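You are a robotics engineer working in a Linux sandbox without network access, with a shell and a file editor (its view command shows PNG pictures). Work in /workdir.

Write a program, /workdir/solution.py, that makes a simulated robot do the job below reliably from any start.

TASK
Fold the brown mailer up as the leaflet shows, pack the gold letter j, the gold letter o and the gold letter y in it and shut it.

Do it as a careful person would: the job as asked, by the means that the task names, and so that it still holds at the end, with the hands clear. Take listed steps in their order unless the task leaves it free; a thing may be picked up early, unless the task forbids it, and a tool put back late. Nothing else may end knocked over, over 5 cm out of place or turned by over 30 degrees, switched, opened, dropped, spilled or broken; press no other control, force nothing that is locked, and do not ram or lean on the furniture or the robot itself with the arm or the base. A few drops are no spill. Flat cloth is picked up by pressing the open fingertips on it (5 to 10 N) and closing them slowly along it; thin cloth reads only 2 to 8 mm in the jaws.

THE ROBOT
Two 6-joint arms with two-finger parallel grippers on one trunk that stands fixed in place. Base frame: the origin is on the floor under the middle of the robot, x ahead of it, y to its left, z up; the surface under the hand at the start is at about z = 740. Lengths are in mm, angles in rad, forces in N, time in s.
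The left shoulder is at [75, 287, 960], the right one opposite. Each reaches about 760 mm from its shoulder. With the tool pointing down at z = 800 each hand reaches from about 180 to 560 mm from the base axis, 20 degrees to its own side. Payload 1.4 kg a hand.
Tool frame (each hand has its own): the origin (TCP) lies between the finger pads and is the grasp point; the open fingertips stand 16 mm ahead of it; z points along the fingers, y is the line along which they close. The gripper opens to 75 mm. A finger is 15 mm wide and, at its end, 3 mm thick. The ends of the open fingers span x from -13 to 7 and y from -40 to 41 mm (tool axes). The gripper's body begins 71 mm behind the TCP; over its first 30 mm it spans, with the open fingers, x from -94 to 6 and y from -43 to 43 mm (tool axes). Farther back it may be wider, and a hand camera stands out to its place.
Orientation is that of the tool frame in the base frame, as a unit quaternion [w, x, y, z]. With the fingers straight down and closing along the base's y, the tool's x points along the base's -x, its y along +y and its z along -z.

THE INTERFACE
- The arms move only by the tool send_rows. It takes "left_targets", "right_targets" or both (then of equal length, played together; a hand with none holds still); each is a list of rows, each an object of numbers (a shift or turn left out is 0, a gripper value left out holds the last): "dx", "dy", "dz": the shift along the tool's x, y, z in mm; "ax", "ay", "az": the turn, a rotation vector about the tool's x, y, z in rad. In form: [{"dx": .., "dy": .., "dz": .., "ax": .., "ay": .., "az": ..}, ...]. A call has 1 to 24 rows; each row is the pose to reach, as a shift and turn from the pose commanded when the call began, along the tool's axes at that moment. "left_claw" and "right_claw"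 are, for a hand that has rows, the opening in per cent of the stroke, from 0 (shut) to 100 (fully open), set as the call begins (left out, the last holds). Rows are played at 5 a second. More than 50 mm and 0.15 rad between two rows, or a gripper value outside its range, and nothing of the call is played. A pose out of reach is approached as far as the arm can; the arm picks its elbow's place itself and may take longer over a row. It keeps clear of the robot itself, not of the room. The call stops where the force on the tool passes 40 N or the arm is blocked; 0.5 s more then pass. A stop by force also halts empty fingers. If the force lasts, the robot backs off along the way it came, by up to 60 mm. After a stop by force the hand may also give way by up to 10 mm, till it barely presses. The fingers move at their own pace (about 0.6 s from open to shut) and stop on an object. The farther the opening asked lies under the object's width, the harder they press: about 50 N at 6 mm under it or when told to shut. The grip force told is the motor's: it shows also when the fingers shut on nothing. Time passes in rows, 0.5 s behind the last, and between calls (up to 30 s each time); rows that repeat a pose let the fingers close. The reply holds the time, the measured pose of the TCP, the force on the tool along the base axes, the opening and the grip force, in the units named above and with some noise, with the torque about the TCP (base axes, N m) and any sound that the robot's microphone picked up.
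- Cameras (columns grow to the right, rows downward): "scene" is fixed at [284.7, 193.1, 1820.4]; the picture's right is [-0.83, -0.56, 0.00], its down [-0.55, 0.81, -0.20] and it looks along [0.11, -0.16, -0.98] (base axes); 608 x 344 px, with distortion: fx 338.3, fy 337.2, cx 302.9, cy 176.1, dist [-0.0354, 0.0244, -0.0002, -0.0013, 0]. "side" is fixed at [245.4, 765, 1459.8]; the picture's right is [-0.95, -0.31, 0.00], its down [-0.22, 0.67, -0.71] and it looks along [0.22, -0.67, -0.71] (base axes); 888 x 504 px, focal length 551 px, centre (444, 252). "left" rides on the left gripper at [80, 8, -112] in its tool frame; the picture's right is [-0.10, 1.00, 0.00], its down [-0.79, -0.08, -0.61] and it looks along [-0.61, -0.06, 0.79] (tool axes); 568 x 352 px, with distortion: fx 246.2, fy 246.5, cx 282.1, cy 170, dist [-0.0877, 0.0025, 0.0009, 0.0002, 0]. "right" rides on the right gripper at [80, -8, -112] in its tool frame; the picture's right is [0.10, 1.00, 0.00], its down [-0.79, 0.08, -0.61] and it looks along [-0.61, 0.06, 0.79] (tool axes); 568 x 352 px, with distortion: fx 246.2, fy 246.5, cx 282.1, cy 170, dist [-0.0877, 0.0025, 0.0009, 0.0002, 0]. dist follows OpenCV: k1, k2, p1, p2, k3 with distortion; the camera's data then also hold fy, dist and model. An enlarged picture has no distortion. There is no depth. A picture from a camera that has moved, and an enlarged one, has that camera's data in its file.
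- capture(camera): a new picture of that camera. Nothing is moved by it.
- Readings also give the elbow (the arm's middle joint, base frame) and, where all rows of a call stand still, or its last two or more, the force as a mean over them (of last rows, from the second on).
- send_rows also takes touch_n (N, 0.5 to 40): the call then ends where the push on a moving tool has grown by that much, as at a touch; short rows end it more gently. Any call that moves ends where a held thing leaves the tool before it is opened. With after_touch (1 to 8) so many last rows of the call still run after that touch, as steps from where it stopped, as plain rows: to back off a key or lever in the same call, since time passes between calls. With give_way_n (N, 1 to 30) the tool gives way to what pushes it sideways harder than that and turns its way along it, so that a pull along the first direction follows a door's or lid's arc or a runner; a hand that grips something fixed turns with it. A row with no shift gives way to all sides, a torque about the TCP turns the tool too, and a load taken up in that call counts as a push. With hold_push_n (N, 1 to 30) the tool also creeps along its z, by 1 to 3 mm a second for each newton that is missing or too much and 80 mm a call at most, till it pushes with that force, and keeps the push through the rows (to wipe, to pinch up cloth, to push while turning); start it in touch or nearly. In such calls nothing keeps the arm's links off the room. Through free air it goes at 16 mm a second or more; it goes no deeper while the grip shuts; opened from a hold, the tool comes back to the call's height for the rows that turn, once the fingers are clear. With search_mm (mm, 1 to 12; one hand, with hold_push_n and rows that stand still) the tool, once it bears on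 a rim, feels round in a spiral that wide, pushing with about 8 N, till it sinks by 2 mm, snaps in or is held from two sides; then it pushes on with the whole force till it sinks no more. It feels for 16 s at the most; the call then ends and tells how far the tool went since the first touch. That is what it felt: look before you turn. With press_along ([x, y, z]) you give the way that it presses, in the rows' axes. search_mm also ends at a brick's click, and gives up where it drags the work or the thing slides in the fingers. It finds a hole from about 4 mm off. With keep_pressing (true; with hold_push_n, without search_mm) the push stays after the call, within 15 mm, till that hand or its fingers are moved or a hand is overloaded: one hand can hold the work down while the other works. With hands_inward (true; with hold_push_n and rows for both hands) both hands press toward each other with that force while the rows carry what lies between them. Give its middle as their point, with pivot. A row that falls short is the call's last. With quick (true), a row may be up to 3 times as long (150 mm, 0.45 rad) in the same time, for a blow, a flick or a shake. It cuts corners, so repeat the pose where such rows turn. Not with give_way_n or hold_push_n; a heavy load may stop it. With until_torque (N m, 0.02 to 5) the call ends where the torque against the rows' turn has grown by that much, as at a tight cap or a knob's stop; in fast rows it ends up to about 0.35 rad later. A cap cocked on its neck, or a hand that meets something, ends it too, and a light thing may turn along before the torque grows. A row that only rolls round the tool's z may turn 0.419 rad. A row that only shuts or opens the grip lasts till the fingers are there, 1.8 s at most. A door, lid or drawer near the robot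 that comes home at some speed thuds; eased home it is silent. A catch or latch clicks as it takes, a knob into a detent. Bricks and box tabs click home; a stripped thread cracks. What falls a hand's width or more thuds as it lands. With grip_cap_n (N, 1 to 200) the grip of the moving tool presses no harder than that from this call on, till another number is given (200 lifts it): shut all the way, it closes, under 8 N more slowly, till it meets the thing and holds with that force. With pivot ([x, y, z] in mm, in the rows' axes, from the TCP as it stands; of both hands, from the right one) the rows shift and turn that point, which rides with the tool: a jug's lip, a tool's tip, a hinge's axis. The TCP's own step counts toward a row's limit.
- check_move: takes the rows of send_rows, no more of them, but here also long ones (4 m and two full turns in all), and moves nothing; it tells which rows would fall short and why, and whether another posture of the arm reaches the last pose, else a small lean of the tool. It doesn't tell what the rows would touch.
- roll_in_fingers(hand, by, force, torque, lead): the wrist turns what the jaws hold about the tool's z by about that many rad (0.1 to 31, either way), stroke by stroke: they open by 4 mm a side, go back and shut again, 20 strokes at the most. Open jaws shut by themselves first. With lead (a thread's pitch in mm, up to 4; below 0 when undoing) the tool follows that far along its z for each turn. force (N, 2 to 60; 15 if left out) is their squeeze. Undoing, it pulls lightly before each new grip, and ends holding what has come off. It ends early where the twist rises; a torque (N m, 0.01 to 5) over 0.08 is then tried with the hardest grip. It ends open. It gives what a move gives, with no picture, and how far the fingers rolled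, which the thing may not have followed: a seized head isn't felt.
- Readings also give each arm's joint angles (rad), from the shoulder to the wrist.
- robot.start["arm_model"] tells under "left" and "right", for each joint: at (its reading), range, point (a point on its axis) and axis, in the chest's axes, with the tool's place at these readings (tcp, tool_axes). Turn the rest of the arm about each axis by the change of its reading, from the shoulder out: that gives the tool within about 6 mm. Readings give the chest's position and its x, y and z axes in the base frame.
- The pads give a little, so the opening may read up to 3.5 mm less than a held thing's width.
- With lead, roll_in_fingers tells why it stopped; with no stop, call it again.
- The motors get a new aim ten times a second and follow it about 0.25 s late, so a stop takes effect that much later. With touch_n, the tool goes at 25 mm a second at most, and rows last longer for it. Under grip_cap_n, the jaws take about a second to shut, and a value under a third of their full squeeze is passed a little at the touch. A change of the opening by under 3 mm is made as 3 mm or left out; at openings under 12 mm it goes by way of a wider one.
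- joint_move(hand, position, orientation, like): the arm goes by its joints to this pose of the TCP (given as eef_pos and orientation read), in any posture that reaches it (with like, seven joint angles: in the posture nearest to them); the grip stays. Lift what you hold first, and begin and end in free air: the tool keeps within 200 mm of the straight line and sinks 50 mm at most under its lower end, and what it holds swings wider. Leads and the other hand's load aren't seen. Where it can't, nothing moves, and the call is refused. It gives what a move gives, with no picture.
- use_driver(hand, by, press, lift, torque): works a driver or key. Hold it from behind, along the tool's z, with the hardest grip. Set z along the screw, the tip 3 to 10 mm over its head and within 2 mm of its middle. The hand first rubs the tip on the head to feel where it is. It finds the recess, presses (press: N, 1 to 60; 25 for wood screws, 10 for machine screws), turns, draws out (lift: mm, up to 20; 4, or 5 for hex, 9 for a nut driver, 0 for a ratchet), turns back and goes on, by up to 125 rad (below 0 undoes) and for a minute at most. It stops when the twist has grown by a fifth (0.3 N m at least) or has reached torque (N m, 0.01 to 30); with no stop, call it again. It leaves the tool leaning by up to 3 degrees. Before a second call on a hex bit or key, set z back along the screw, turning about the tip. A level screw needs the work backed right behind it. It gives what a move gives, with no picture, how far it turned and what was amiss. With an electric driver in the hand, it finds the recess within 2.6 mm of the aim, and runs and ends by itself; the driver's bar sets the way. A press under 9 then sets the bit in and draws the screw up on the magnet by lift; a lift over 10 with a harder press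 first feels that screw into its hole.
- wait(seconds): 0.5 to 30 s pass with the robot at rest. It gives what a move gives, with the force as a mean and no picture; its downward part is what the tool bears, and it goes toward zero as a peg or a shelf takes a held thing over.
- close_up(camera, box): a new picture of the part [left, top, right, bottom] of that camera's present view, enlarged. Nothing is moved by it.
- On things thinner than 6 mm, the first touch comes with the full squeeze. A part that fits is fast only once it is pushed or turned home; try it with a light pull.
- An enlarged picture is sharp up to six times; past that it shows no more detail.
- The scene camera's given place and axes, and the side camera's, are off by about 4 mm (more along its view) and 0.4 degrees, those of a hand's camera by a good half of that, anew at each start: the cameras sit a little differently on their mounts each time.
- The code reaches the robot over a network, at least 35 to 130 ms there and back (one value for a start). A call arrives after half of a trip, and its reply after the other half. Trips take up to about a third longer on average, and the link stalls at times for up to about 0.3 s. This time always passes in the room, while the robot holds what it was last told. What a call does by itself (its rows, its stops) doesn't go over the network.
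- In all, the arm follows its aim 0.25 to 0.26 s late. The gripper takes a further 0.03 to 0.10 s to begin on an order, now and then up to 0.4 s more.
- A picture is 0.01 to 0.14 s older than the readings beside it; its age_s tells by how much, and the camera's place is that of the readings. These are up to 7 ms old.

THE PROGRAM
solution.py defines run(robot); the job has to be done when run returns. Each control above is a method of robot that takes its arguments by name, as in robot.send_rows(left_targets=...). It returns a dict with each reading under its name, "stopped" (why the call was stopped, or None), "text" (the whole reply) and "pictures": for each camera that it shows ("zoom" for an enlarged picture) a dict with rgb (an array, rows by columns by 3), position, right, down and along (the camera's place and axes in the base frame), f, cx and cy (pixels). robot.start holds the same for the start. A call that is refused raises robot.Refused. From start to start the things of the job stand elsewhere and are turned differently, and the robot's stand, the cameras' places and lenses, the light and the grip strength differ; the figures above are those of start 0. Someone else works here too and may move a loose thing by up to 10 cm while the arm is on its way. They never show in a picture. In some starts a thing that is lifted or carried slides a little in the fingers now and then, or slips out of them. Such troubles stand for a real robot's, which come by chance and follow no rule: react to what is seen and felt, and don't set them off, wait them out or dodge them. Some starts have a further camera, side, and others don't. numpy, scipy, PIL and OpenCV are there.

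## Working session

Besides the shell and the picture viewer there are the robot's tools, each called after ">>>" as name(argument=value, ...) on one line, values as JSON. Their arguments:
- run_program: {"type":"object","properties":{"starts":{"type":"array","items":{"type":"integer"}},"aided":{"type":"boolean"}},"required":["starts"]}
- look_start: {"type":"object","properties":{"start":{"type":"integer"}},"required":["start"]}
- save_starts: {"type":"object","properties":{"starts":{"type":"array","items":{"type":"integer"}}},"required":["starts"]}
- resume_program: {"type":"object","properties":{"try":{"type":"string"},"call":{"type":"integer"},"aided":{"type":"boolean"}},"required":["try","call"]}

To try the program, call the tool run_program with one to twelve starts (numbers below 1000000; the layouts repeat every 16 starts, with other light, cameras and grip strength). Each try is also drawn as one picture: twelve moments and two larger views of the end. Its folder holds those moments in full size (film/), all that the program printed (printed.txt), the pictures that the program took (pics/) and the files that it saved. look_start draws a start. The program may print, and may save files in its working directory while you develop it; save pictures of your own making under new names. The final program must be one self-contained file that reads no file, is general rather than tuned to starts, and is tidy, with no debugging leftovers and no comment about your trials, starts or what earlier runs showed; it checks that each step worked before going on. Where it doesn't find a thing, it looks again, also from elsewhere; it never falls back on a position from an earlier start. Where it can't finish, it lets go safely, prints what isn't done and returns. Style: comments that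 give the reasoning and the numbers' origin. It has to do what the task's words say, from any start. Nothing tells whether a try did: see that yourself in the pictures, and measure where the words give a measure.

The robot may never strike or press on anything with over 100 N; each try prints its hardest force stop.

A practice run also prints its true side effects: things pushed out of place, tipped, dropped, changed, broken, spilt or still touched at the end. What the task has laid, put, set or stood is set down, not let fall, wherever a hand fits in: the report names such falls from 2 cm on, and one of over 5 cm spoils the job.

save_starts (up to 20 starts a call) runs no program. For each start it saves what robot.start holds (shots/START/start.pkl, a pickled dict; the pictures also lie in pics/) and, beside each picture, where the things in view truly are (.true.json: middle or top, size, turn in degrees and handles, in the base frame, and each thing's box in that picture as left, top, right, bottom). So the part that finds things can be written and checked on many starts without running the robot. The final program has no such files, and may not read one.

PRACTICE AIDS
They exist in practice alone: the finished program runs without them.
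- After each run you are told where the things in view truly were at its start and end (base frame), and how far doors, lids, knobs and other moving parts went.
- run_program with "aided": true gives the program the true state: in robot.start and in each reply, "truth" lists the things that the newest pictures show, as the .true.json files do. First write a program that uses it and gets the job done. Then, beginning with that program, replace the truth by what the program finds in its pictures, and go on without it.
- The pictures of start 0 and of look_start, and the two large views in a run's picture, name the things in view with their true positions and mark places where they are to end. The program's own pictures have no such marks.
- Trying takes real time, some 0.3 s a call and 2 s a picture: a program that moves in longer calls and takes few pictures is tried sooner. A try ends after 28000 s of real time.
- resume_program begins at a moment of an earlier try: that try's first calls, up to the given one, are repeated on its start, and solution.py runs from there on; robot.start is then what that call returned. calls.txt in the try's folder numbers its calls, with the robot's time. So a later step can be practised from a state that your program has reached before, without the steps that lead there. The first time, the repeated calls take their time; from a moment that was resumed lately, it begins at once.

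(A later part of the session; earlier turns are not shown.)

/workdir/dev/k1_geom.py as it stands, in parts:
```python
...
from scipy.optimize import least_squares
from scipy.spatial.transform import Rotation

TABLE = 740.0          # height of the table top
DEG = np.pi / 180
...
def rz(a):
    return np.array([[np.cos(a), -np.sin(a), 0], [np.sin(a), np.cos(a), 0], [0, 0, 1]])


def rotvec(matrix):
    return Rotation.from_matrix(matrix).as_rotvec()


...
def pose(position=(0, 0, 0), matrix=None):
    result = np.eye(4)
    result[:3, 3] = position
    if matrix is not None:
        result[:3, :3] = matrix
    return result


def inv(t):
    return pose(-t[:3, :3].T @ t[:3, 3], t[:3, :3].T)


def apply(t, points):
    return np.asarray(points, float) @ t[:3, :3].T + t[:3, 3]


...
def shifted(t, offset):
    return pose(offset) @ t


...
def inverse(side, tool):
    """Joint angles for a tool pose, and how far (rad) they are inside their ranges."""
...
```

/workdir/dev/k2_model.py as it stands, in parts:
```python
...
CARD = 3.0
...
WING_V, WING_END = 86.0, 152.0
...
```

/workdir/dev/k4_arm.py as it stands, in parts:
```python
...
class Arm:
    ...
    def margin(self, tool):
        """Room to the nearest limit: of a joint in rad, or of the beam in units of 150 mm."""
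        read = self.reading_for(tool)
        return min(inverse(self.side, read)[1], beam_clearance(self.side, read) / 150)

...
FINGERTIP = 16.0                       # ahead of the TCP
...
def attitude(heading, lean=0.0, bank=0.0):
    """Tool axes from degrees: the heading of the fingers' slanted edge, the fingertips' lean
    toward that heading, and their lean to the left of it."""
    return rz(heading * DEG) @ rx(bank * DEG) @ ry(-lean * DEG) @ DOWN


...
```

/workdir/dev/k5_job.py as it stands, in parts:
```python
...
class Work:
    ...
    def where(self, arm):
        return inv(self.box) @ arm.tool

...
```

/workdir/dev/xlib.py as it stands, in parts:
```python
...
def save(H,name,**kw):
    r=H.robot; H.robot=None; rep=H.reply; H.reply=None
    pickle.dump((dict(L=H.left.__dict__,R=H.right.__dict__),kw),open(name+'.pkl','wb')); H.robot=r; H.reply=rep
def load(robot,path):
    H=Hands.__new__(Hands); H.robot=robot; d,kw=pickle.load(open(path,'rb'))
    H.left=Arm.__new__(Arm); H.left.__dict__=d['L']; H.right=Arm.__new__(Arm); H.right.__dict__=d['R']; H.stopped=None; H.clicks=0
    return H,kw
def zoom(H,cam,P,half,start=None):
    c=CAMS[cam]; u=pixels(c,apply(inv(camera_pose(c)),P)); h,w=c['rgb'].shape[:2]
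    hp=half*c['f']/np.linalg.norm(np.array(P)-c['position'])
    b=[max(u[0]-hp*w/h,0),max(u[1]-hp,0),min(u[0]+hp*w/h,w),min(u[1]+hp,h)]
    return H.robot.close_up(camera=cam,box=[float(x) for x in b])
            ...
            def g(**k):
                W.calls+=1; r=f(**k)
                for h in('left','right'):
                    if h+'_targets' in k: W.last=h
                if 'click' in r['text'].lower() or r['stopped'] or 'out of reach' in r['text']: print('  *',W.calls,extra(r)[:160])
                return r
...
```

```bash
cd /workdir; cat > dev/lay.py <<'E'
import json,glob,numpy as np
def things(s):
    T={}
    for f in sorted(glob.glob(f'/workdir/shots/{s}/pics/*.true.json')):
        for t in json.load(open(f))['things']: T.setdefault(t['name'],t)
    return T
if __name__=='__main__':
    print([n for n in things(0)])
    for s in range(16):
        T=things(s); print(s,' '.join('%s(%.0f,%.0f,%.0f)'%(n[-1],*T[n].get('centre',T[n].get('top'))[:2],T[n]['yaw']) for n in sorted(T) if 'letter ' in n), [ (n,np.round(T[n].get('centre',T[n].get('top'))[:2]).tolist(),T[n].get('yaw')) for n in T if 'letter ' not in n and 'mailer' not in n], len(glob.glob(f'shots/{s}/pics/*side.png')))
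E
python3 dev/lay.py; tail -3 runs/045_start10/calls.txt | cut -c1-200; ls -la --time-style=full-iso runs/045_start10 runs/044_start10 | head -30
```

```text
['brown mailer', 'gold letter j', 'brown mailer inside', 'gold letter o', 'gold letter y', 'brown mailer right front ear', 'brown mailer front wall', 'brown mailer right outer wall', 'order board', 'brown mailer right wall top', 'brown mailer right inner wall', 'brown mailer right back ear', 'brown mailer back wall', 'brown mailer left front ear', 'brown mailer left outer wall', 'brown mailer right lid wing']
0 j(430,-298,-148) o(384,-223,-148) y(338,-148,-148) [('order board', [384.0, -223.0], -148.0)] 1
1 j(440,-59,97) o(528,-49,97) y(615,-38,97) [] 1
2 j(534,-303,-117) o(456,-263,-117) y(377,-223,-117) [('order board', [456.0, -263.0], -117.0)] 1
3 j(444,-96,-35) o(393,-168,-35) y(343,-240,-35) [('order board', [393.0, -168.0], -35.0)] 1
4 j(487,-126,100) o(574,-111,100) y(660,-96,100) [] 1
5 j(246,-182,91) o(334,-181,91) y(422,-180,91) [('order board', [334.0, -181.0], 91.0)] 1
6 j(273,-222,56) o(346,-272,56) y(419,-321,56) [('order board', [346.0, -272.0], 56.0)] 1
7 j(317,-154,41) o(374,-220,41) y(433,-286,41) [] 1
8 j(399,-75,93) o(487,-71,93) y(574,-67,93) [] 1
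9 j(532,-318,-100) o(445,-302,-100) y(359,-287,-100) [('order board', [445.0, -302.0], -100.0)] 1
10 j(638,-323,-109) o(554,-295,-109) y(471,-267,-109) [] 1
11 j(621,-192,-88) o(533,-194,-88) y(445,-197,-88) [] 1
12 j(549,-147,-92) o(462,-144,-92) y(374,-140,-92) [] 1
13 j(461,-166,72) o(544,-194,72) y(628,-221,72) [] 1
14 j(557,-138,165) o(580,-53,165) y(602,32,165) [] 1
15 j(487,-324,-130) o(420,-267,-130) y(352,-211,-130) [('order board', [420.0, -267.0], -130.0)] 1
348 672.5 s wait
349 672.6 s capture
350 672.7 s close_up
runs/044_start10:
total 1156
drwxr-xr-x  4 agent agent    4096 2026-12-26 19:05:04.607625541 +0000 .
drwxr-xr-x 47 agent agent    4096 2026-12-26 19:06:43.063630248 +0000 ..
-rw-r--r--  1 agent agent    7172 1970-01-01 00:00:00.000000000 +0000 calls.txt
drwxr-xr-x  2 agent agent    4096 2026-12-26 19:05:04.595625541 +0000 film
-rw-r--r--  1 agent agent 1104585 1970-01-01 00:00:00.000000000 +0000 film.png
drwxr-xr-x  2 agent agent    4096 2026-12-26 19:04:42.031819946 +0000 pics
-rw-r--r--  1 agent agent     997 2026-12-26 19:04:42.035624462 +0000 printed.txt
-rw-r--r--  1 agent agent   48524 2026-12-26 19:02:47.338551510 +0000 solution.py

runs/045_start10:
total 1108
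drwxr-xr-x  4 agent agent    4096 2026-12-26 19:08:33.979635551 +0000 .
drwxr-xr-x 47 agent agent    4096 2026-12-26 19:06:43.063630248 +0000 ..
-rw-r--r--  1 agent agent    7414 1970-01-01 00:00:00.000000000 +0000 calls.txt
drwxr-xr-x  2 agent agent    4096 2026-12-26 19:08:33.971635550 +0000 film
-rw-r--r--  1 agent agent 1053870 1970-01-01 00:00:00.000000000 +0000 film.png
drwxr-xr-x  2 agent agent    4096 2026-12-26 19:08:02.351296615 +0000 pics
-rw-r--r--  1 agent agent    2272 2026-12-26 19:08:02.355634039 +0000 printed.txt
-rw-r--r--  1 agent agent   48700 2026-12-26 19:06:43.070178207 +0000 solution.py
```

```bash
cd /workdir; python3 mont.py pics/m.png 4 480 $(for s in 0 1 2 3 4 5 6 7 8 9 10 11 12 13 14 15; do echo shots/$s/pics/000_scene.png; done) 2>&1 | tail -1; cat mont.py
```

```text
import sys
from PIL import Image, ImageDraw
def mont(files,out,cols=2,w=None):
    ims=[Image.open(f).convert('RGB') for f in files]
    if w: ims=[m.resize((w,int(m.height*w/m.width)),Image.LANCZOS) for m in ims]
    W=max(m.width for m in ims);H=max(m.height for m in ims)
    rows=(len(ims)+cols-1)//cols
    M=Image.new('RGB',(W*cols,H*rows))
    for i,m in enumerate(ims):
        ImageDraw.Draw(m).text((3,3),files[i].split('/')[-1],fill=(255,255,0))
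        M.paste(m,((i%cols)*W,(i//cols)*H))
    M.save(out)
if __name__=='__main__':
    mont(sys.argv[4:],sys.argv[1],int(sys.argv[2]),int(sys.argv[3]) or None)
```

View /workdir/pics/m.png

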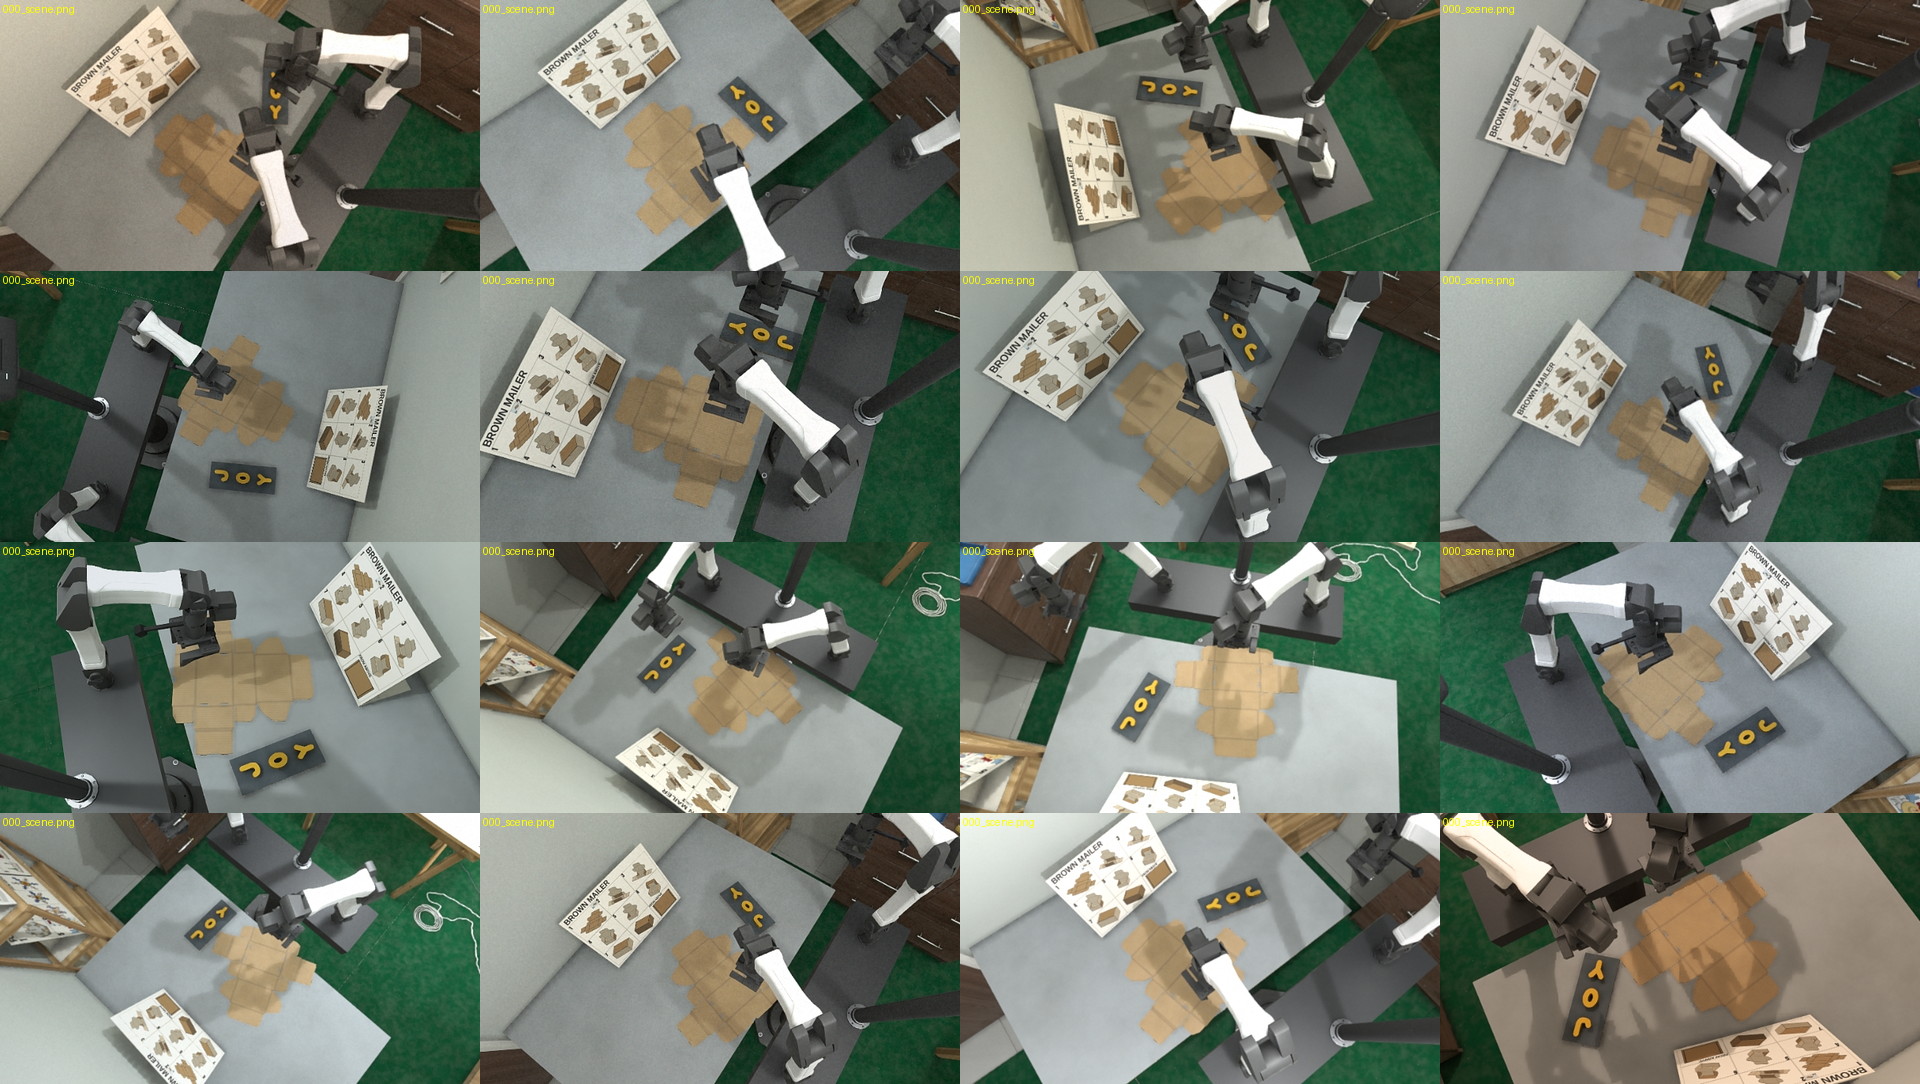

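```bash
cd /workdir; ls runs/040_start10/pics | tail -12; python3 - <<'E'
from PIL import Image
import glob
f=sorted(glob.glob('/workdir/runs/040_start10/pics/*right.png'))[-1]
z=sorted(glob.glob('/workdir/runs/040_start10/pics/*zoom.png'))
a=Image.open(f).resize((1136,704),Image.LANCZOS); M=Image.new('RGB',(1136+608,704)); M.paste(a,(0,0))
M.paste(Image.open(z[0]).resize((608,344)),(1136,0)); M.paste(Image.open(z[-1]).resize((608,344)),(1136,350)); M.save('/workdir/pics/m.png'); print(Image.open(z[0]).size)
E
```

```text
348_scene.json
348_scene.png
349_zoom.json
349_zoom.png
350_zoom.json
350_zoom.png
351_zoom.json
351_zoom.png
354_right.json
354_right.png
357_right.json
357_right.png
(608, 346)
```

View /workdir/pics/m.png

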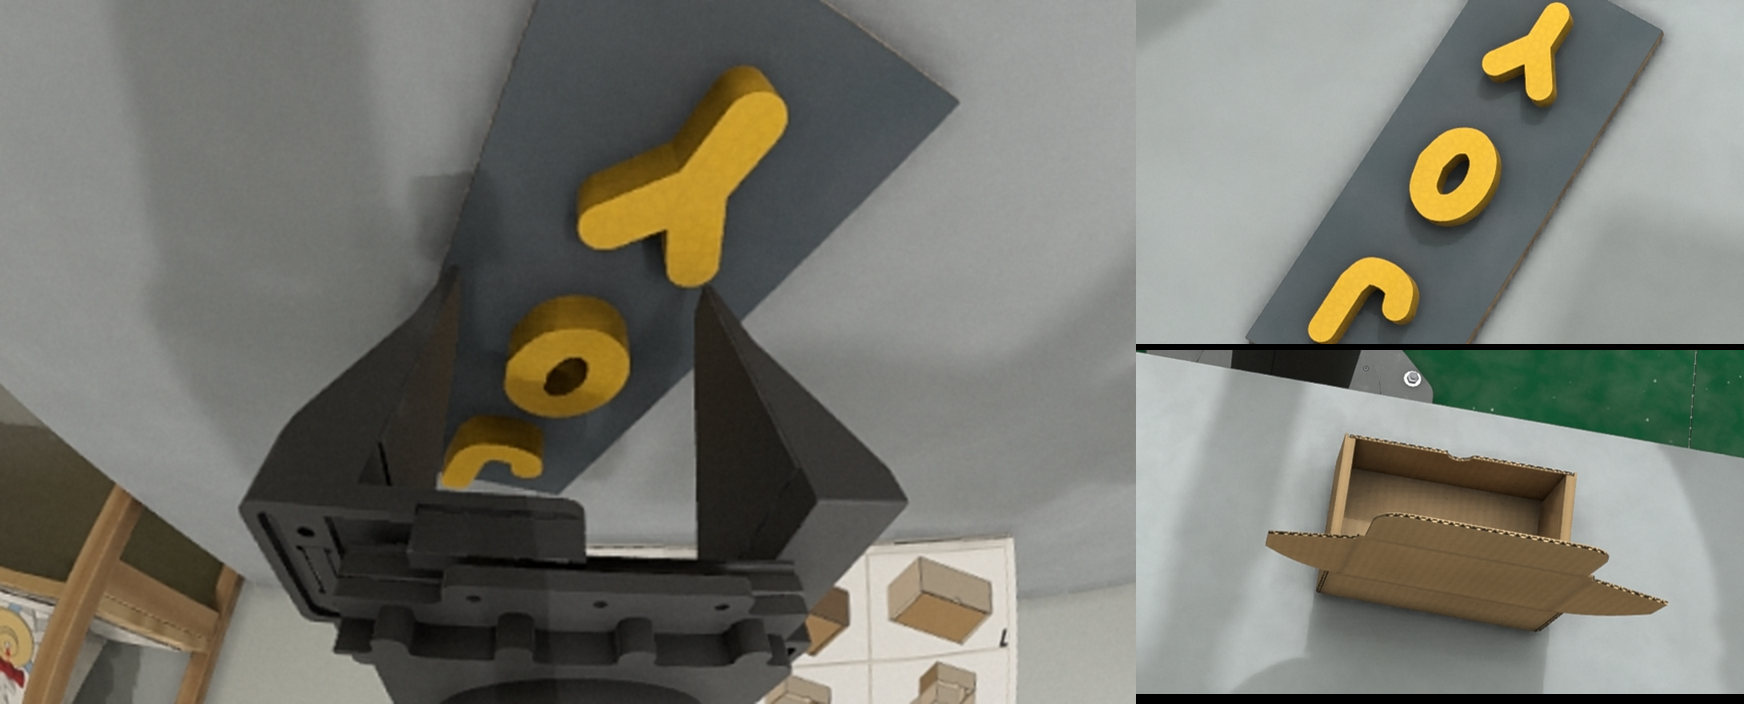

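```bash
cd /workdir/dev; cat > k4b_letters.py <<'E'
from k4_arm import *  # DEV

# --------------------------------------------------------------------------
# The letters: flat prisms whose strokes have round ends.  Their centre lines
# were measured on enlarged pictures; a letter's frame lies on its underside.
# --------------------------------------------------------------------------

LETTER_THICK, STROKE = 16.0, 7.7


def centre_line(corners):
    return np.concatenate([np.linspace(a, b, int(np.hypot(*np.subtract(a, b)) / 1.2) + 2)
                           for a, b in zip(corners, corners[1:])])


LETTERS = {
    "j": centre_line([(14.3, 20.8), (14.3, -8), (12, -15), (7, -19.5), (0, -20.8), (-7, -19.5), (-12, -15), (-14.3, -9)]),
    "o": centre_line([(14.8 * np.cos(a), 20.8 * np.sin(a)) for a in np.linspace(0, 2 * np.pi, 25)]),
    "y": centre_line([(0, -20.8), (0, -0.5), (14.8, 20.8), (0, -0.5), (-14.8, 20.8)]),
}
PAD = np.array([-3.5, 0, 8.5])         # middle of the part of a finger that meets a letter (tool axes)


def letter_points(name, place):
    return apply(place, np.c_[LETTERS[name][::3], np.zeros(len(LETTERS[name][::3]))])


def letter_grips(name):
    """(cost, frame, width) of grips from outside; the jaws close along the frame's y.
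    A grip is good if the pads meet square faces, also when they are 4 mm off."""
    grips = []
    for turn in range(0, 180, 15):
        along, across = (LETTERS[name] @ rz(turn * DEG)[:2, :2]).T

        def contacts(at):
            past_pad = np.maximum(np.abs(along - at) - 10, 0)
            bulge = np.where(past_pad < STROKE, np.sqrt(np.abs(STROKE ** 2 - past_pad ** 2)), -np.inf)
            low, high = np.argmin(across - bulge), np.argmax(across + bulge)
            return across[low] - bulge[low], across[high] + bulge[high], max(past_pad[[low, high]]) / STROKE

        found = []
        for at in np.arange(along.min() + 2, along.max() - 1, 2.0):
            low, high, slant = np.array([contacts(at + off) for off in (0, -4, 4)]).T
            if slant[0] < 0.3 and slant.max() < 0.6 and np.ptp(high - low) < 5:
                width = high[0] - low[0]
                frame = pose(matrix=rz(turn * DEG)) @ pose([at, (low[0] + high[0]) / 2, 0])
                found.append((2 * slant.mean() + abs(at) / 60 + max(width - 45, 0) / 25, frame, width))
        for narrow in (True, False):
            grips += sorted((g for g in found if (g[2] < 30) == narrow), key=lambda g: g[0])[:1]
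    return grips


def hand_points(opening):
    """Points on the hand's edges (tool axes): fingers, slide, motor, and the camera on its stick."""
    points = []
    for z in np.arange(FINGERTIP, -69, -8.4):
        thick = max(3 + 0.152 * (FINGERTIP - z), 6.5 - 0.44 * (z + 7))
        slanted = max(-6 - 1.24 * (FINGERTIP - z), -94)
        points += [[x, s * (opening / 2 + y), z] for x in (slanted, slanted / 2, 7) for y in (0, thick) for s in (1, -1)]
    points += [[x, y, -76] for x in (-94, -44, 6) for y in (-45, 0, 45)]
    points += [[-44 + 32 * np.cos(a), 32 * np.sin(a), z] for a in np.arange(8) * np.pi / 4 for z in (-110, -160, -210)]
    points += [[x, y, z] for x in (20, 36, 53, 70, 86, 102) for y in (-20, 20) for z in (-105, -135)]
    return np.array(points)


def wall_clearance(points):
    """Least distance of points (mailer's frame; last but one axis) to the standing walls, lid and wings."""
    points = np.abs(points) * [0, 1, 0] + points * [1, 0, 1]
    slabs = (([-63, 0, 0], [-60, 100, 78]), ([-63, 90, 0], [63, 100, 78]), ([60, 0, 0], [63, 90, 266]),
             ([60, 0, 78], [63, WING_END, 192]))
    return np.min([np.linalg.norm(np.maximum(np.maximum(low - points, points - high), 0), axis=-1).min(-1)
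                   for low, high in slabs], 0)


def gap_to(points, others):
    """Least level distance from points (last but one axis) to the strokes of other letters."""
    if not others:
        return np.full(points.shape[:-2], 50.0)
    distance = cKDTree(np.concatenate(others)[:, :2]).query(points[..., :2])[0]
    return distance.min(-1) - STROKE


def pad_at(frame, lean, height=LETTER_THICK / 2 + 2):
    axes = attitude(0, lean)
    return frame @ pose([0, 0, height] - axes @ PAD, axes)


def backed_off(tool, distance):
    return tool @ pose([0, 0, -distance])


def pick_choices(arm, name, letter, box, others):
    """(cost, frame on the letter, width, lean) of the ways in which the arm can take a letter, best first."""
    choices = []
    for cost, grip, width in letter_grips(name):
        points = hand_points(min(width + 22, 75))
        for frame in (grip, grip @ pose(matrix=rz(np.pi))):
            for lean in (5, 15, 25, 33, 40, 46):
                tool = pad_at(letter @ frame, lean)
                if inverse(arm.side, tool)[1] < 0:
                    continue
                room = min(arm.margin(t) for t in (tool, backed_off(tool, 95)))
                placed = apply(tool, points)
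                free = min(gap_to(placed[placed[:, 2] < letter[2, 3] + LETTER_THICK + 3], others),
                           *(wall_clearance(apply(inv(box) @ backed_off(tool, d), points)) - 6 for d in (0, 50, 95)))
                if room > 0.02 and free > 2:
                    choices.append((cost + abs(lean - 25) / 30 + max(0.15 - room, 0) * 10 + max(8 - free, 0) / 4,
                                    frame, width, lean))
    return sorted(choices, key=lambda choice: choice[0])


def place_choice(arm, name, frame, width, lean, box, packed):
    """(cost, tool, the letter's pose) in the mailer's frame for setting a held letter down.  The letter stays
    12 mm off the walls, where wings and tuck come down; the first ones go to the sides and leave room."""
    spots = np.array([(u, v, CARD) for u in range(-42, 43, 6) for v in range(-66, 67, 6)])
    points = hand_points(width + 10)
    best = (np.inf, None, None)
    for heading in range(0, 360, 15):
        turned = pose(matrix=rz(heading * DEG))
        strokes = letter_points(name, turned @ inv(frame)) + spots[:, None]
        inside = np.min([strokes[..., 0] + 60, 66 - strokes[..., 0], 90 - np.abs(strokes[..., 1])], 0).min(1) - STROKE
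        cost = np.maximum(14 - inside, 0) / 2 + np.maximum(7 - gap_to(strokes, packed) + STROKE, 0) / 3
        cost -= np.abs(strokes[..., 1].mean(1)) / 25 * (len(packed) < 2)
        good = np.argsort(cost)[:120]
        for tilt in (0, -8, 8, -16, 16, -24):
            tool = pad_at(turned, lean + tilt)
            if not -5 < lean + tilt < 48 or inverse(arm.side, box @ tool)[1] < -0.3:
                continue
            hand = apply(tool, points) + spots[good, None]
            low = hand[:, hand[0, :, 2] < CARD + LETTER_THICK + 3]
            total = (cost[good] + (tilt / 16) ** 2 + np.maximum(14 - wall_clearance(hand), 0) ** 2 / 25
                     + np.maximum(5 - gap_to(low, packed), 0) / 3)
            for k in np.argsort(total)[:12]:
                if total[k] >= best[0]:
                    break
                there = pose(spots[good[k]]) @ tool
                room = min(inverse(arm.side, box @ shifted(there, [0, 0, z]))[1] for z in (0, 105))
                price = total[k] + max(0.2 - room, 0) * 12
                if room > 0.08 and price < best[0]:
                    best = (price, there, pose(spots[good[k]]) @ turned @ inv(frame))
    return best
E
sed -i 's/^from scipy.spatial.transform/from scipy.spatial import cKDTree\nfrom scipy.spatial.transform/' k1_geom.py
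cat > t7.py <<'E'
import sys,time,pickle
from k4b_letters import *
from lay import things
st=pickle.load(open('/workdir/shots/10/start.pkl','rb')); R=Arm('right',st); L=Arm('left',st)
if len(sys.argv)<2:
  for n in LETTERS: print(n,[(round(c,1),round(np.degrees(np.arctan2(f[1,0],f[0,0]))),f[:2,3].round().tolist(),round(w)) for c,f,w in letter_grips(n)])
for b in sys.argv[1:]:
  b=eval(b); box=pose([b[0],b[1],TABLE],rz(b[2]*DEG)); print(b)
  for s in range(16):
    T=things(s); P={n:pose([*T['gold letter '+n]['centre'][:2],749],rz(T['gold letter '+n]['yaw']*DEG)) for n in 'joy'}
    packed=[]; out=[]; t0=time.time()
    for n in 'joy':
        l=P.pop(n); others=[letter_points(k,p) for k,p in P.items()]
        best=(99,)
        for arm in (R,L):
            for c,f,w,ln in pick_choices(arm,n,l,box,others)[:4]:
                pc,tool,lp=place_choice(arm,n,f,w,ln,box,packed)
                if c+pc<best[0]: best=(c+pc,arm.hand[0],c,pc,w,ln,tool,lp)
            if best[0]<3: break
        if len(best)==1: out.append(n+' NONE'); continue
        _,h,c,pc,w,ln,tool,lp=best; packed.append(letter_points(n,lp))
        out.append('%s%s c%.1f p%.1f w%d l%d/%d (%d,%d) cl%d'%(n,h,c,pc,w,ln,np.degrees(np.arccos(-tool[2,2]))+.5,*lp[:2,3],wall_clearance(apply(tool,hand_points(w+10)))))
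    print(s,' | '.join(out),'%.0fs'%(time.time()-t0))
E
python3 t7.py; python3 t7.py 365,135,0 > /tmp/a.txt & python3 t7.py 380,168,22 > /tmp/b.txt; wait; cat /tmp/a.txt /tmp/b.txt
```

```text
j [(np.float64(0.2), 0, [-8.0, -15.0], 27), (np.float64(0.8), 0, [10.0, 0.0], 57), (np.float64(0.3), 15, [-8.0, -15.0], 31), (np.float64(0.3), 30, [-3.0, -14.0], 35), (np.float64(0.2), 45, [-2.0, -13.0], 38), (np.float64(0.2), 60, [-1.0, -11.0], 41), (np.float64(0.7), 75, [14.0, 6.0], 21), (np.float64(0.1), 75, [0.0, -7.0], 43), (np.float64(0.2), 90, [14.0, 13.0], 15), (np.float64(0.1), 90, [-0.0, -3.0], 44), (np.float64(0.7), 105, [1.0, 2.0], 50), (np.float64(0.8), 120, [-1.0, 6.0], 56), (np.float64(0.6), 135, [1.0, 3.0], 59), (np.float64(0.6), 150, [1.0, 2.0], 61), (np.float64(0.7), 165, [4.0, 1.0], 60)]
o [(np.float64(0.5), 0, [-1.0, 0.0], 57), (np.float64(0.5), 15, [1.0, 0.0], 56), (np.float64(0.4), 30, [-0.0, -0.0], 54), (np.float64(0.3), 45, [-1.0, -1.0], 51), (np.float64(0.2), 60, [0.0, 1.0], 48), (np.float64(0.0), 75, [-0.0, -0.0], 46), (np.float64(0.0), 90, [-0.0, -1.0], 45), (np.float64(0.0), 105, [0.0, -0.0], 46), (np.float64(0.2), 120, [-0.0, 1.0], 48), (np.float64(0.3), 135, [1.0, -1.0], 51), (np.float64(0.4), 150, [0.0, -0.0], 54), (np.float64(0.5), 165, [-1.0, 0.0], 56)]
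y [(np.float64(0.8), 0, [-7.0, 0.0], 57), (np.float64(0.6), 15, [-3.0, 1.0], 59), (np.float64(0.6), 30, [-6.0, 1.0], 59), (np.float64(1.1), 45, [-7.0, 0.0], 55), (np.float64(0.3), 60, [-2.0, 17.0], 41), (np.float64(0.3), 75, [-1.0, 19.0], 44), (np.float64(0.3), 90, [-0.0, -19.0], 15), (np.float64(0.3), 90, [-0.0, 15.0], 45), (np.float64(0.3), 105, [1.0, 19.0], 44), (np.float64(0.3), 120, [2.0, 17.0], 41), (np.float64(1.1), 135, [7.0, 0.0], 55), (np.float64(0.6), 150, [6.0, 1.0], 59), (np.float64(0.6), 165, [3.0, 1.0], 59)]
(365, 135, 0)
0 jr c0.1 p-0.8 w42 l25/25 (0,-15) cl12 | or c0.0 p1.4 w45 l25/41 (18,18) cl10 | yl c0.3 p8.0 w43 l25/25 (-23,47) cl0 8s
1 jr c0.7 p-0.9 w27 l40/40 (26,38) cl12 | or c0.2 p0.1 w48 l25/25 (-5,-18) cl9 | yr c0.5 p7.8 w45 l33/33 (-15,45) cl0 6s
2 jr c0.2 p-2.0 w15 l25/25 (-14,-43) cl13 | or c0.0 p1.7 w45 l25/33 (6,18) cl11 | yr c0.3 p7.8 w15 l25/25 (0,-17) cl12 9s
3 jr c0.2 p-2.0 w15 l25/25 (-14,-43) cl13 | or c0.0 p1.7 w45 l25/33 (6,18) cl11 | yr c0.3 p7.8 w15 l25/25 (0,-17) cl12 9s
4 jr c0.2 p-1.4 w15 l25/25 (7,-44) cl12 | or c0.0 p0.5 w45 l25/33 (5,18) cl11 | yr c0.8 p8.0 w43 l33/33 (23,12) cl11 6s
5 jr c0.5 p-0.9 w27 l33/41 (26,38) cl12 | or c0.1 p-0.3 w45 l25/25 (-6,-18) cl10 | yl c0.6 p7.5 w40 l33/17 (-10,40) cl4 8s
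6 jr c0.2 p-0.7 w38 l25/25 (5,-10) cl12 | or c0.0 p4.3 w45 l25/41 (17,35) cl3 | yr c0.3 p7.7 w15 l25/33 (-12,5) cl12 8s
7 jr c0.1 p-0.8 w42 l25/25 (0,-15) cl12 | or c0.0 p1.4 w45 l25/41 (17,18) cl10 | yr c0.3 p7.8 w43 l25/25 (-17,-54) cl0 8s
8 jr c0.5 p-0.9 w27 l33/41 (26,38) cl12 | or c0.4 p0.4 w45 l15/23 (-6,-18) cl9 | yl c2.0 p4.6 w15 l46/30 (-13,42) cl5 9s
9 jr c0.2 p-2.0 w15 l25/25 (-14,-43) cl13 | or c0.0 p1.7 w45 l25/33 (6,18) cl11 | yr c0.3 p8.5 w40 l25/33 (-28,46) cl0 9s
10 jr c0.1 p-0.7 w44 l25/25 (-3,-18) cl11 | or c0.0 p0.7 w45 l25/41 (18,18) cl10 | yr c0.3 p7.0 w15 l25/33 (24,-18) cl12 6s
11 jr c0.1 p-0.8 w42 l25/25 (0,-15) cl12 | or c0.0 p1.4 w45 l25/41 (18,18) cl10 | yr c0.3 p8.1 w45 l25/33 (-24,44) cl0 9s
12 jr c0.2 p-2.0 w15 l25/25 (-14,-43) cl13 | or c0.0 p1.7 w45 l25/33 (6,18) cl11 | yr c0.3 p7.8 w15 l25/25 (0,-17) cl12 10s
13 jr c0.2 p-1.4 w15 l25/25 (7,-44) cl12 | or c0.0 p0.5 w45 l25/33 (5,18) cl11 | yr c0.3 p8.3 w43 l25/33 (23,12) cl11 7s
14 jr c0.2 p-1.4 w15 l25/25 (7,-44) cl12 | or c0.3 p-0.0 w45 l33/41 (17,17) cl10 | yr c1.0 p7.8 w43 l46/46 (-6,53) cl0 7s
15 jr c0.2 p-2.0 w15 l25/25 (-14,-43) cl13 | or c0.0 p1.7 w45 l25/33 (6,18) cl11 | yr c0.3 p7.8 w15 l25/25 (0,-17) cl12 8s
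(380, 168, 22)
0 jr c0.1 p-0.5 w44 l25/33 (8,-18) cl11 | ol c0.5 p3.6 w45 l40/40 (24,18) cl7 | yr c0.3 p7.8 w43 l25/25 (-29,-42) cl0 9s
1 jr c0.2 p-1.2 w15 l25/25 (7,-44) cl12 | or c0.0 p0.6 w45 l25/41 (17,18) cl11 | yr c0.6 p7.8 w43 l33/33 (-17,53) cl0 6s
2 jr c0.1 p-0.5 w44 l25/33 (8,-18) cl11 | or c0.2 p4.3 w48 l25/41 (23,18) cl7 | yr c0.3 p7.9 w15 l25/33 (-25,42) cl0 7s
3 jr c0.1 p-0.5 w44 l25/33 (8,-18) cl11 | ol c0.4 p3.3 w48 l33/41 (24,18) cl7 | yr c0.3 p7.9 w15 l25/33 (-25,42) cl0 10s
4 jr c0.2 p-1.2 w15 l25/25 (7,-44) cl12 | or c0.0 p0.6 w45 l25/41 (17,18) cl11 | yr c0.8 p7.8 w45 l40/40 (-14,54) cl0 5s
5 jr c0.5 p-0.9 w27 l33/41 (26,38) cl12 | or c0.1 p0.4 w45 l25/25 (-6,-18) cl10 | yl c0.6 p7.5 w40 l33/17 (-10,40) cl4 7s
6 jr c0.2 p-0.4 w38 l25/33 (17,-10) cl12 | ol c0.7 p3.7 w45 l46/46 (23,41) cl2 | yr c0.3 p6.9 w15 l25/33 (-12,5) cl12 7s
7 jr c0.1 p-0.5 w42 l25/33 (12,-15) cl12 | ol c0.3 p4.2 w45 l33/41 (17,35) cl3 | yr c0.3 p7.7 w43 l25/33 (23,0) cl12 8s
8 jr c0.2 p-1.2 w15 l25/25 (7,-44) cl12 | or c0.0 p0.6 w45 l25/41 (17,18) cl11 | yr c0.3 p8.1 w43 l25/33 (-17,53) cl0 8s
9 jr c0.1 p-0.5 w44 l25/33 (8,-18) cl11 | or c0.2 p4.3 w48 l25/41 (23,18) cl7 | yl c1.3 p7.8 w58 l46/46 (-19,44) cl0 8s
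10 jr c0.3 p-0.7 w44 l33/33 (8,-18) cl11 | or c0.2 p4.3 w48 l25/41 (23,18) cl7 | yr c0.3 p7.9 w15 l25/33 (-25,42) cl0 6s
11 jr c0.1 p-0.5 w44 l25/33 (8,-18) cl11 | or c0.2 p4.3 w48 l25/41 (23,18) cl7 | yr c0.3 p7.9 w15 l25/33 (-25,42) cl0 7s
12 jr c0.1 p-0.5 w44 l25/33 (8,-18) cl11 | ol c0.4 p4.1 w45 l33/41 (18,36) cl3 | yl c0.3 p7.8 w43 l25/25 (-29,-42) cl0 11s
13 jr c0.2 p-1.2 w15 l25/25 (7,-44) cl12 | or c0.0 p0.6 w45 l25/41 (17,18) cl11 | yr c0.3 p8.1 w43 l25/33 (-17,53) cl0 6s
14 jr c0.2 p-1.2 w15 l25/25 (7,-44) cl12 | or c0.3 p-0.0 w45 l33/41 (17,17) cl10 | yr c0.8 p7.8 w43 l40/40 (-6,59) cl0 6s
15 jr c0.1 p-0.5 w44 l25/33 (8,-18) cl11 | or c0.2 p4.3 w48 l25/41 (23,18) cl7 | yr c0.3 p7.9 w15 l25/33 (-25,42) cl0 8s
```

```bash
cd /workdir/dev; python3 - <<'E'
s=open('k4b_letters.py').read()
i=s.index('def place_choice')
s=s[:i]+'''def place_choice(arm, name, frame, width, lean, box, slot, packed):
    """(cost, tool, the letter's pose) in the mailer's frame for setting a held letter down near v = slot.
    It stays 12 mm off the walls, where wings and tuck come down.  The fingers are thick at their roots,
    so near a side wall they have to lean toward it; the letter then settles by up to a centimetre."""
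    spots = np.array([(u, v, CARD) for u in range(-36, 37, 6) for v in slot + np.arange(-32, 33, 4)])
    points = hand_points(width + 10)
    held = inv(pad_at(frame, lean))
    rim = np.concatenate([letter_points(name, held @ pose(STROKE * rz(a)[:, 0])) for a in np.arange(6) * np.pi / 3])
    best = (np.inf, None, None)
    for heading in range(-105, 106, 15):
        lying = pose(matrix=rz(heading * DEG)) @ inv(frame)
        strokes = letter_points(name, lying) + spots[:, None]
        inside = np.min([strokes[..., 0] + 60, 66 - strokes[..., 0], 90 - np.abs(strokes[..., 1])], 0).min(1) - STROKE
        cost = (np.maximum(13 - inside, 0) / 2 + np.maximum(5 - gap_to(strokes, packed) + STROKE, 0) / 3
                + ((lying[1, 3] + spots[:, 1] - slot) / 7) ** 2)
        good = np.argsort(cost)[:50]
        for tilt, bank in itertools.product((0, -8, 8, -16, 16), (0, 9, 17, 25) if slot else (0, -9, 9)):
            axes = attitude(heading, lean + tilt, bank * np.sign(slot + 1))
            tool = pose(-axes @ PAD, axes)
            tool[2, 3] -= apply(tool, np.r_[rim, points[:12]])[:, 2].min()
            slanted = (tilt ** 2 + bank ** 2) / 20 ** 2
            if cost[good[0]] + slanted > best[0] or inverse(arm.side, box @ shifted(tool, [0, slot, 0]))[1] < -0.2:
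                continue
            hand = apply(tool, points) + spots[good, None]
            low = hand[:, hand[0, :, 2] < CARD + LETTER_THICK + 3]
            total = (cost[good] + slanted + np.maximum(14 - wall_clearance(hand), 0) ** 2 / 16
                     + np.maximum(3 - gap_to(low, packed), 0) / 3)
            for k in np.argsort(total)[:8]:
                if total[k] >= best[0]:
                    break
                there = shifted(tool, spots[good[k]])
                room = min(inverse(arm.side, box @ shifted(there, [0, 0, z]))[1] for z in (0, 100))
                price = total[k] + max(0.2 - room, 0) * 12
                if room > 0.08 and price < best[0]:
                    best = (price, there, shifted(lying, spots[good[k]]))
    return best
'''
open('k4b_letters.py','w').write(s)
s=open('k1_geom.py').read(); open('k1_geom.py','w').write('import itertools\n\n'+s)
s=open('t7.py').read()
s=s.replace("packed=[]; out","packed=[]; sides=[54,-54]; out").replace("""                pc,tool,lp=place_choice(arm,n,f,w,ln,box,packed)
                if c+pc<best[0]: best=(c+pc,arm.hand[0],c,pc,w,ln,tool,lp)""","""              for slot in ([0] if n=='o' else sides):
                pc,tool,lp=place_choice(arm,n,f,w,ln,box,slot,packed)
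                if c+pc<best[0]: best=(c+pc,arm.hand[0],c,pc,w,ln,tool,lp,slot)""").replace("tool,lp=best;","tool,lp,slot=best; sides=[x for x in sides if x!=slot];").replace("[:4]","[:6]")
s=s.replace("l%d/%d (","l%d/%d b%d (").replace("+.5,*lp","+.5,np.degrees(np.arcsin(tool[2,1])),*lp")
open('t7.py','w').write(s)
E
python3 t7.py 365,135,0 > /tmp/a.txt & python3 t7.py 380,168,22 > /tmp/b.txt; wait; cat /tmp/a.txt /tmp/b.txt
```

```text
(365, 135, 0)
0 jr c0.2 p0.7 w15 l25/34 b9 (-7,52) cl12 | or c0.0 p1.0 w45 l25/25 b0 (-5,-4) cl12 | yr c0.3 p1.6 w15 l25/37 b-17 (-12,-54) cl12 7s
1 jr c0.6 p1.2 w30 l33/37 b17 (18,50) cl12 | or c0.2 p1.6 w48 l25/19 b9 (-17,0) cl9 | yr c0.8 p1.7 w15 l40/43 b-17 (0,-50) cl10 7s
2 jr c0.2 p0.7 w15 l25/34 b9 (-7,52) cl12 | or c0.0 p1.0 w45 l25/25 b0 (-5,-4) cl12 | yr c0.3 p1.9 w15 l25/37 b-17 (24,-54) cl10 8s
3 jr c0.2 p0.7 w15 l25/34 b9 (-7,52) cl12 | or c0.0 p1.0 w45 l25/25 b0 (-5,-4) cl12 | yr c0.3 p1.9 w15 l25/37 b-17 (24,-54) cl10 8s
4 jr c0.2 p0.7 w15 l25/34 b-9 (19,-52) cl12 | or c0.0 p0.7 w45 l25/33 b0 (5,4) cl12 | yr c0.8 p5.7 w40 l40/40 b25 (4,47) cl7 8s
5 jr c0.2 p1.3 w27 l25/34 b9 (14,48) cl12 | or c0.1 p1.6 w45 l25/19 b9 (-18,0) cl9 | yr c0.3 p1.6 w15 l25/24 b-17 (24,-48) cl12 8s
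6 jr c0.3 p1.2 w35 l25/37 b17 (15,52) cl12 | or c0.3 p1.0 w45 l33/25 b0 (-6,-4) cl12 | yr c0.3 p1.6 w15 l25/37 b-17 (-12,-54) cl12 8s
7 jr c0.2 p0.7 w15 l25/34 b-9 (19,-52) cl12 | or c0.0 p0.7 w45 l25/33 b0 (5,4) cl12 | yr c0.3 p1.1 w15 l25/37 b17 (-12,54) cl12 8s
8 jr c0.3 p1.3 w27 l25/34 b9 (14,48) cl12 | or c0.5 p1.6 w51 l25/19 b9 (-19,0) cl9 | yr c0.6 p1.7 w15 l33/37 b-17 (-12,-54) cl10 9s
9 jr c0.2 p0.7 w15 l25/34 b9 (-7,52) cl12 | or c0.0 p1.0 w45 l25/25 b0 (-5,-4) cl12 | yr c0.3 p6.6 w40 l25/44 b-17 (10,-52) cl8 11s
10 jr c0.5 p0.5 w15 l33/34 b9 (-7,52) cl12 | or c0.0 p1.0 w45 l25/25 b0 (-5,-4) cl12 | yr c0.3 p1.9 w15 l25/37 b-17 (24,-54) cl10 8s
11 jr c0.2 p2.1 w41 l25/30 b17 (4,51) cl9 | or c0.3 p1.3 w45 l33/50 b9 (24,-4) cl13 | yr c0.3 p1.9 w15 l25/37 b-17 (24,-54) cl10 9s
12 jr c0.2 p0.7 w15 l25/34 b9 (-7,52) cl12 | or c0.0 p1.0 w45 l25/25 b0 (-5,-4) cl12 | yr c0.3 p1.9 w15 l25/37 b-17 (24,-54) cl10 8s
13 jr c0.2 p0.7 w15 l25/34 b-9 (19,-52) cl12 | or c0.0 p0.7 w45 l25/33 b0 (5,4) cl12 | yr c0.3 p5.3 w43 l25/19 b17 (-12,55) cl7 8s
14 jr c0.2 p0.7 w15 l25/34 b-9 (19,-52) cl12 | or c0.4 p0.7 w45 l33/33 b0 (5,4) cl12 | yr c1.0 p6.1 w40 l46/44 b25 (25,56) cl12 10s
15 jr c0.2 p0.7 w15 l25/34 b9 (-7,52) cl12 | or c0.0 p1.0 w45 l25/25 b0 (-5,-4) cl12 | yr c0.3 p1.9 w15 l25/37 b-17 (24,-54) cl10 8s
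(380, 168, 22)
0 jr c0.2 p0.7 w15 l25/34 b9 (-7,52) cl12 | or c0.0 p1.2 w45 l25/33 b0 (6,-4) cl12 | yr c0.3 p1.6 w15 l25/37 b-17 (-12,-54) cl12 7s
1 jr c0.2 p0.7 w15 l25/34 b-9 (19,-52) cl12 | or c0.0 p0.9 w45 l25/33 b0 (5,4) cl12 | yr c0.6 p6.7 w43 l33/41 b25 (6,53) cl5 9s
2 jr c0.2 p0.7 w15 l25/34 b9 (-7,52) cl12 | or c0.0 p1.2 w45 l25/33 b0 (6,-4) cl12 | yr c0.3 p1.9 w15 l25/37 b-17 (24,-54) cl10 7s
3 jr c0.2 p0.7 w15 l25/34 b9 (-7,52) cl12 | or c0.0 p1.2 w45 l25/33 b0 (6,-4) cl12 | yr c0.3 p1.9 w15 l25/37 b-17 (24,-54) cl10 8s
4 jr c0.2 p0.7 w15 l25/34 b-9 (19,-52) cl12 | or c0.0 p0.9 w45 l25/33 b0 (5,4) cl12 | yr c0.8 p5.7 w40 l40/40 b25 (4,47) cl7 8s
5 jr c0.2 p1.3 w27 l25/34 b9 (14,48) cl12 | or c0.1 p2.3 w45 l25/26 b9 (-6,-4) cl11 | yr c0.3 p1.6 w15 l25/37 b-17 (-12,-54) cl12 8s
6 jr c0.3 p1.2 w35 l25/37 b17 (15,52) cl12 | or c0.0 p1.4 w45 l25/26 b9 (-6,-4) cl11 | yr c0.3 p1.6 w15 l25/37 b-17 (-12,-54) cl12 8s
7 jr c0.2 p0.7 w15 l25/34 b-9 (19,-52) cl12 | or c0.0 p0.9 w45 l25/33 b0 (5,4) cl12 | yr c0.3 p1.1 w15 l25/37 b17 (-12,54) cl12 7s
8 jr c0.2 p0.7 w15 l25/34 b-9 (19,-52) cl12 | or c0.0 p0.9 w45 l25/33 b0 (5,4) cl12 | yr c0.3 p6.6 w40 l25/41 b25 (19,56) cl12 11s
9 jr c0.2 p0.7 w15 l25/34 b9 (-7,52) cl12 | or c0.0 p1.2 w45 l25/33 b0 (6,-4) cl12 | yr c0.3 p7.3 w40 l25/47 b-25 (4,-56) cl11 10s
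10 jr c0.5 p0.5 w15 l33/42 b9 (4,52) cl12 | or c0.0 p0.8 w45 l25/33 b0 (6,-4) cl12 | yr c0.3 p1.9 w15 l25/37 b-17 (24,-54) cl10 8s
11 jr c0.2 p2.2 w41 l25/41 b25 (16,51) cl12 | or c0.0 p1.6 w45 l25/26 b9 (-5,-4) cl11 | yr c0.3 p1.9 w15 l25/37 b-17 (24,-54) cl10 8s
12 jr c0.2 p0.7 w15 l25/34 b9 (-7,52) cl12 | or c0.0 p1.2 w45 l25/33 b0 (6,-4) cl12 | yr c0.3 p1.9 w15 l25/37 b-17 (24,-54) cl10 8s
13 jr c0.2 p0.7 w15 l25/34 b-9 (19,-52) cl12 | or c0.0 p0.9 w45 l25/33 b0 (5,4) cl12 | yr c0.3 p6.9 w43 l25/41 b25 (6,53) cl5 7s
14 jr c0.2 p0.7 w15 l25/34 b-9 (19,-52) cl12 | or c0.4 p0.8 w45 l33/33 b0 (5,4) cl12 | yr c1.0 p6.1 w40 l46/44 b25 (25,56) cl12 8s
15 jr c0.2 p0.7 w15 l25/34 b9 (-7,52) cl12 | or c0.0 p1.2 w45 l25/33 b0 (6,-4) cl12 | yr c0.3 p1.9 w15 l25/37 b-17 (24,-54) cl10 8s
```

```bash
cd /workdir
grep -h "out of reach" runs/*/printed.txt | cut -c1-330 | sort | uniq | head -5; cat > /tmp/lf.py <<'E'
import sys; sys.path.insert(0,'/workdir/dev')
from k4_arm import *
import pickle,glob
np.set_printoptions(precision=1,suppress=True,linewidth=200)
for f in ['/workdir/runs/005_start10/cal.pkl','/workdir/runs/040_start10/j.pkl','/workdir/runs/020_start10/a.pkl','/workdir/runs/022_start10/b.pkl']:
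    d=pickle.load(open(f,'rb'))[0]
    for a in 'LR': print(a,d[a]['read'][:3,3]-d[a]['command'][:3,3], np.degrees(rotvec(d[a]['read'][:3,:3]@d[a]['command'][:3,:3].T)))
st=pickle.load(open('/workdir/shots/3/start.pkl','rb')); print(st.keys()); print({k:(v if k!='rgb' else v.shape) for k,v in st['pictures']['scene'].items()})
E
python3 /tmp/lf.py; cat runs/040_start10/pics/351_zoom.json
```

```text
   free F [-0.5  6.7  3. ] left hand out of reach, approached as far as the arm can: row 1 (row 1: the arm would meet the other arm; short by 18.0 mm and 0.035 rad) Lbe=21 t161
  * 119 left hand out of reach, approached as far as the arm can: row 2 (row 2: the arm would meet the robot's body; short by 5.0 mm and 0.0 rad)
  * 120 left hand out of reach, approached as far as the arm can: row 1 (row 1: the arm would meet the robot's body; short by 16.0 mm and 0.052 rad)
  * 121 left hand out of reach, approached as far as the arm can: row 1 (row 1: the arm would meet the robot's body; short by 10.0 mm and 0.07 rad)
  * 125 left hand out of reach, approached as far as the arm can: row 3 (row 3: the arm would meet the robot's body; short by 7.0 mm and 0.0 rad)
L [ 0.3  0.2 -1.8] [-0.1  0.2 -0. ]
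R [-0.4 -1.1 -1.8] [-0.2  0.6 -0. ]
L [ 0.5 -0.5 -1. ] [-0.2 -0.1  0. ]
R [-1.1  0.  -2. ] [-0.   0.2 -0.3]
L [-4.4 -1.4 -4.2] [-0.5  0.7  0.4]
R [-1.9  1.6 -1.4] [ 0.6  0.6 -0.2]
L [-4.4 -2.4 -0.8] [-1.1  0.7  0.6]
R [-1.5 -0.4 -7.5] [-0.3  0.7 -0.2]
dict_keys(['stopped', 'text', 'time_s', 'left_eef_pos', 'left_orientation', 'left_wrist_force', 'left_ft_torque', 'left_width', 'left_grasp_force', 'left_joint angles', 'left_elbow', 'right_eef_pos', 'right_orientation', 'right_wrist_force', 'right_ft_torque', 'right_width', 'right_grasp_force', 'right_joint angles', 'right_elbow', 'chest position', 'chest axes', 'pictures', 'arm_model'])
{'position': array([ 269.4,  363.4, 1812.5]), 'right': array([-0.9, -0.3,  0. ]), 'down': array([-0.3,  0.9, -0.3]), 'along': array([ 0.1, -0.2, -1. ]), 'f': 352.6, 'cx': 302.9, 'cy': 176.1, 'fy': 351.4, 'dist': array([-0.,  0., -0., -0.,  0.]), 'model': 'radial', 'age_s': 0.082, 'rgb': (344, 608, 3)}
{"position": [747.5, -16.4, 1832.8], "right": [-0.1851, 0.9827, 0.0], "down": [0.9369, 0.1765, -0.3019], "along": [-0.2967, -0.0559, -0.9533], "f": 1258.3, "cx": 34.5, "cy": 167.3, "age_s": 0.117}
```

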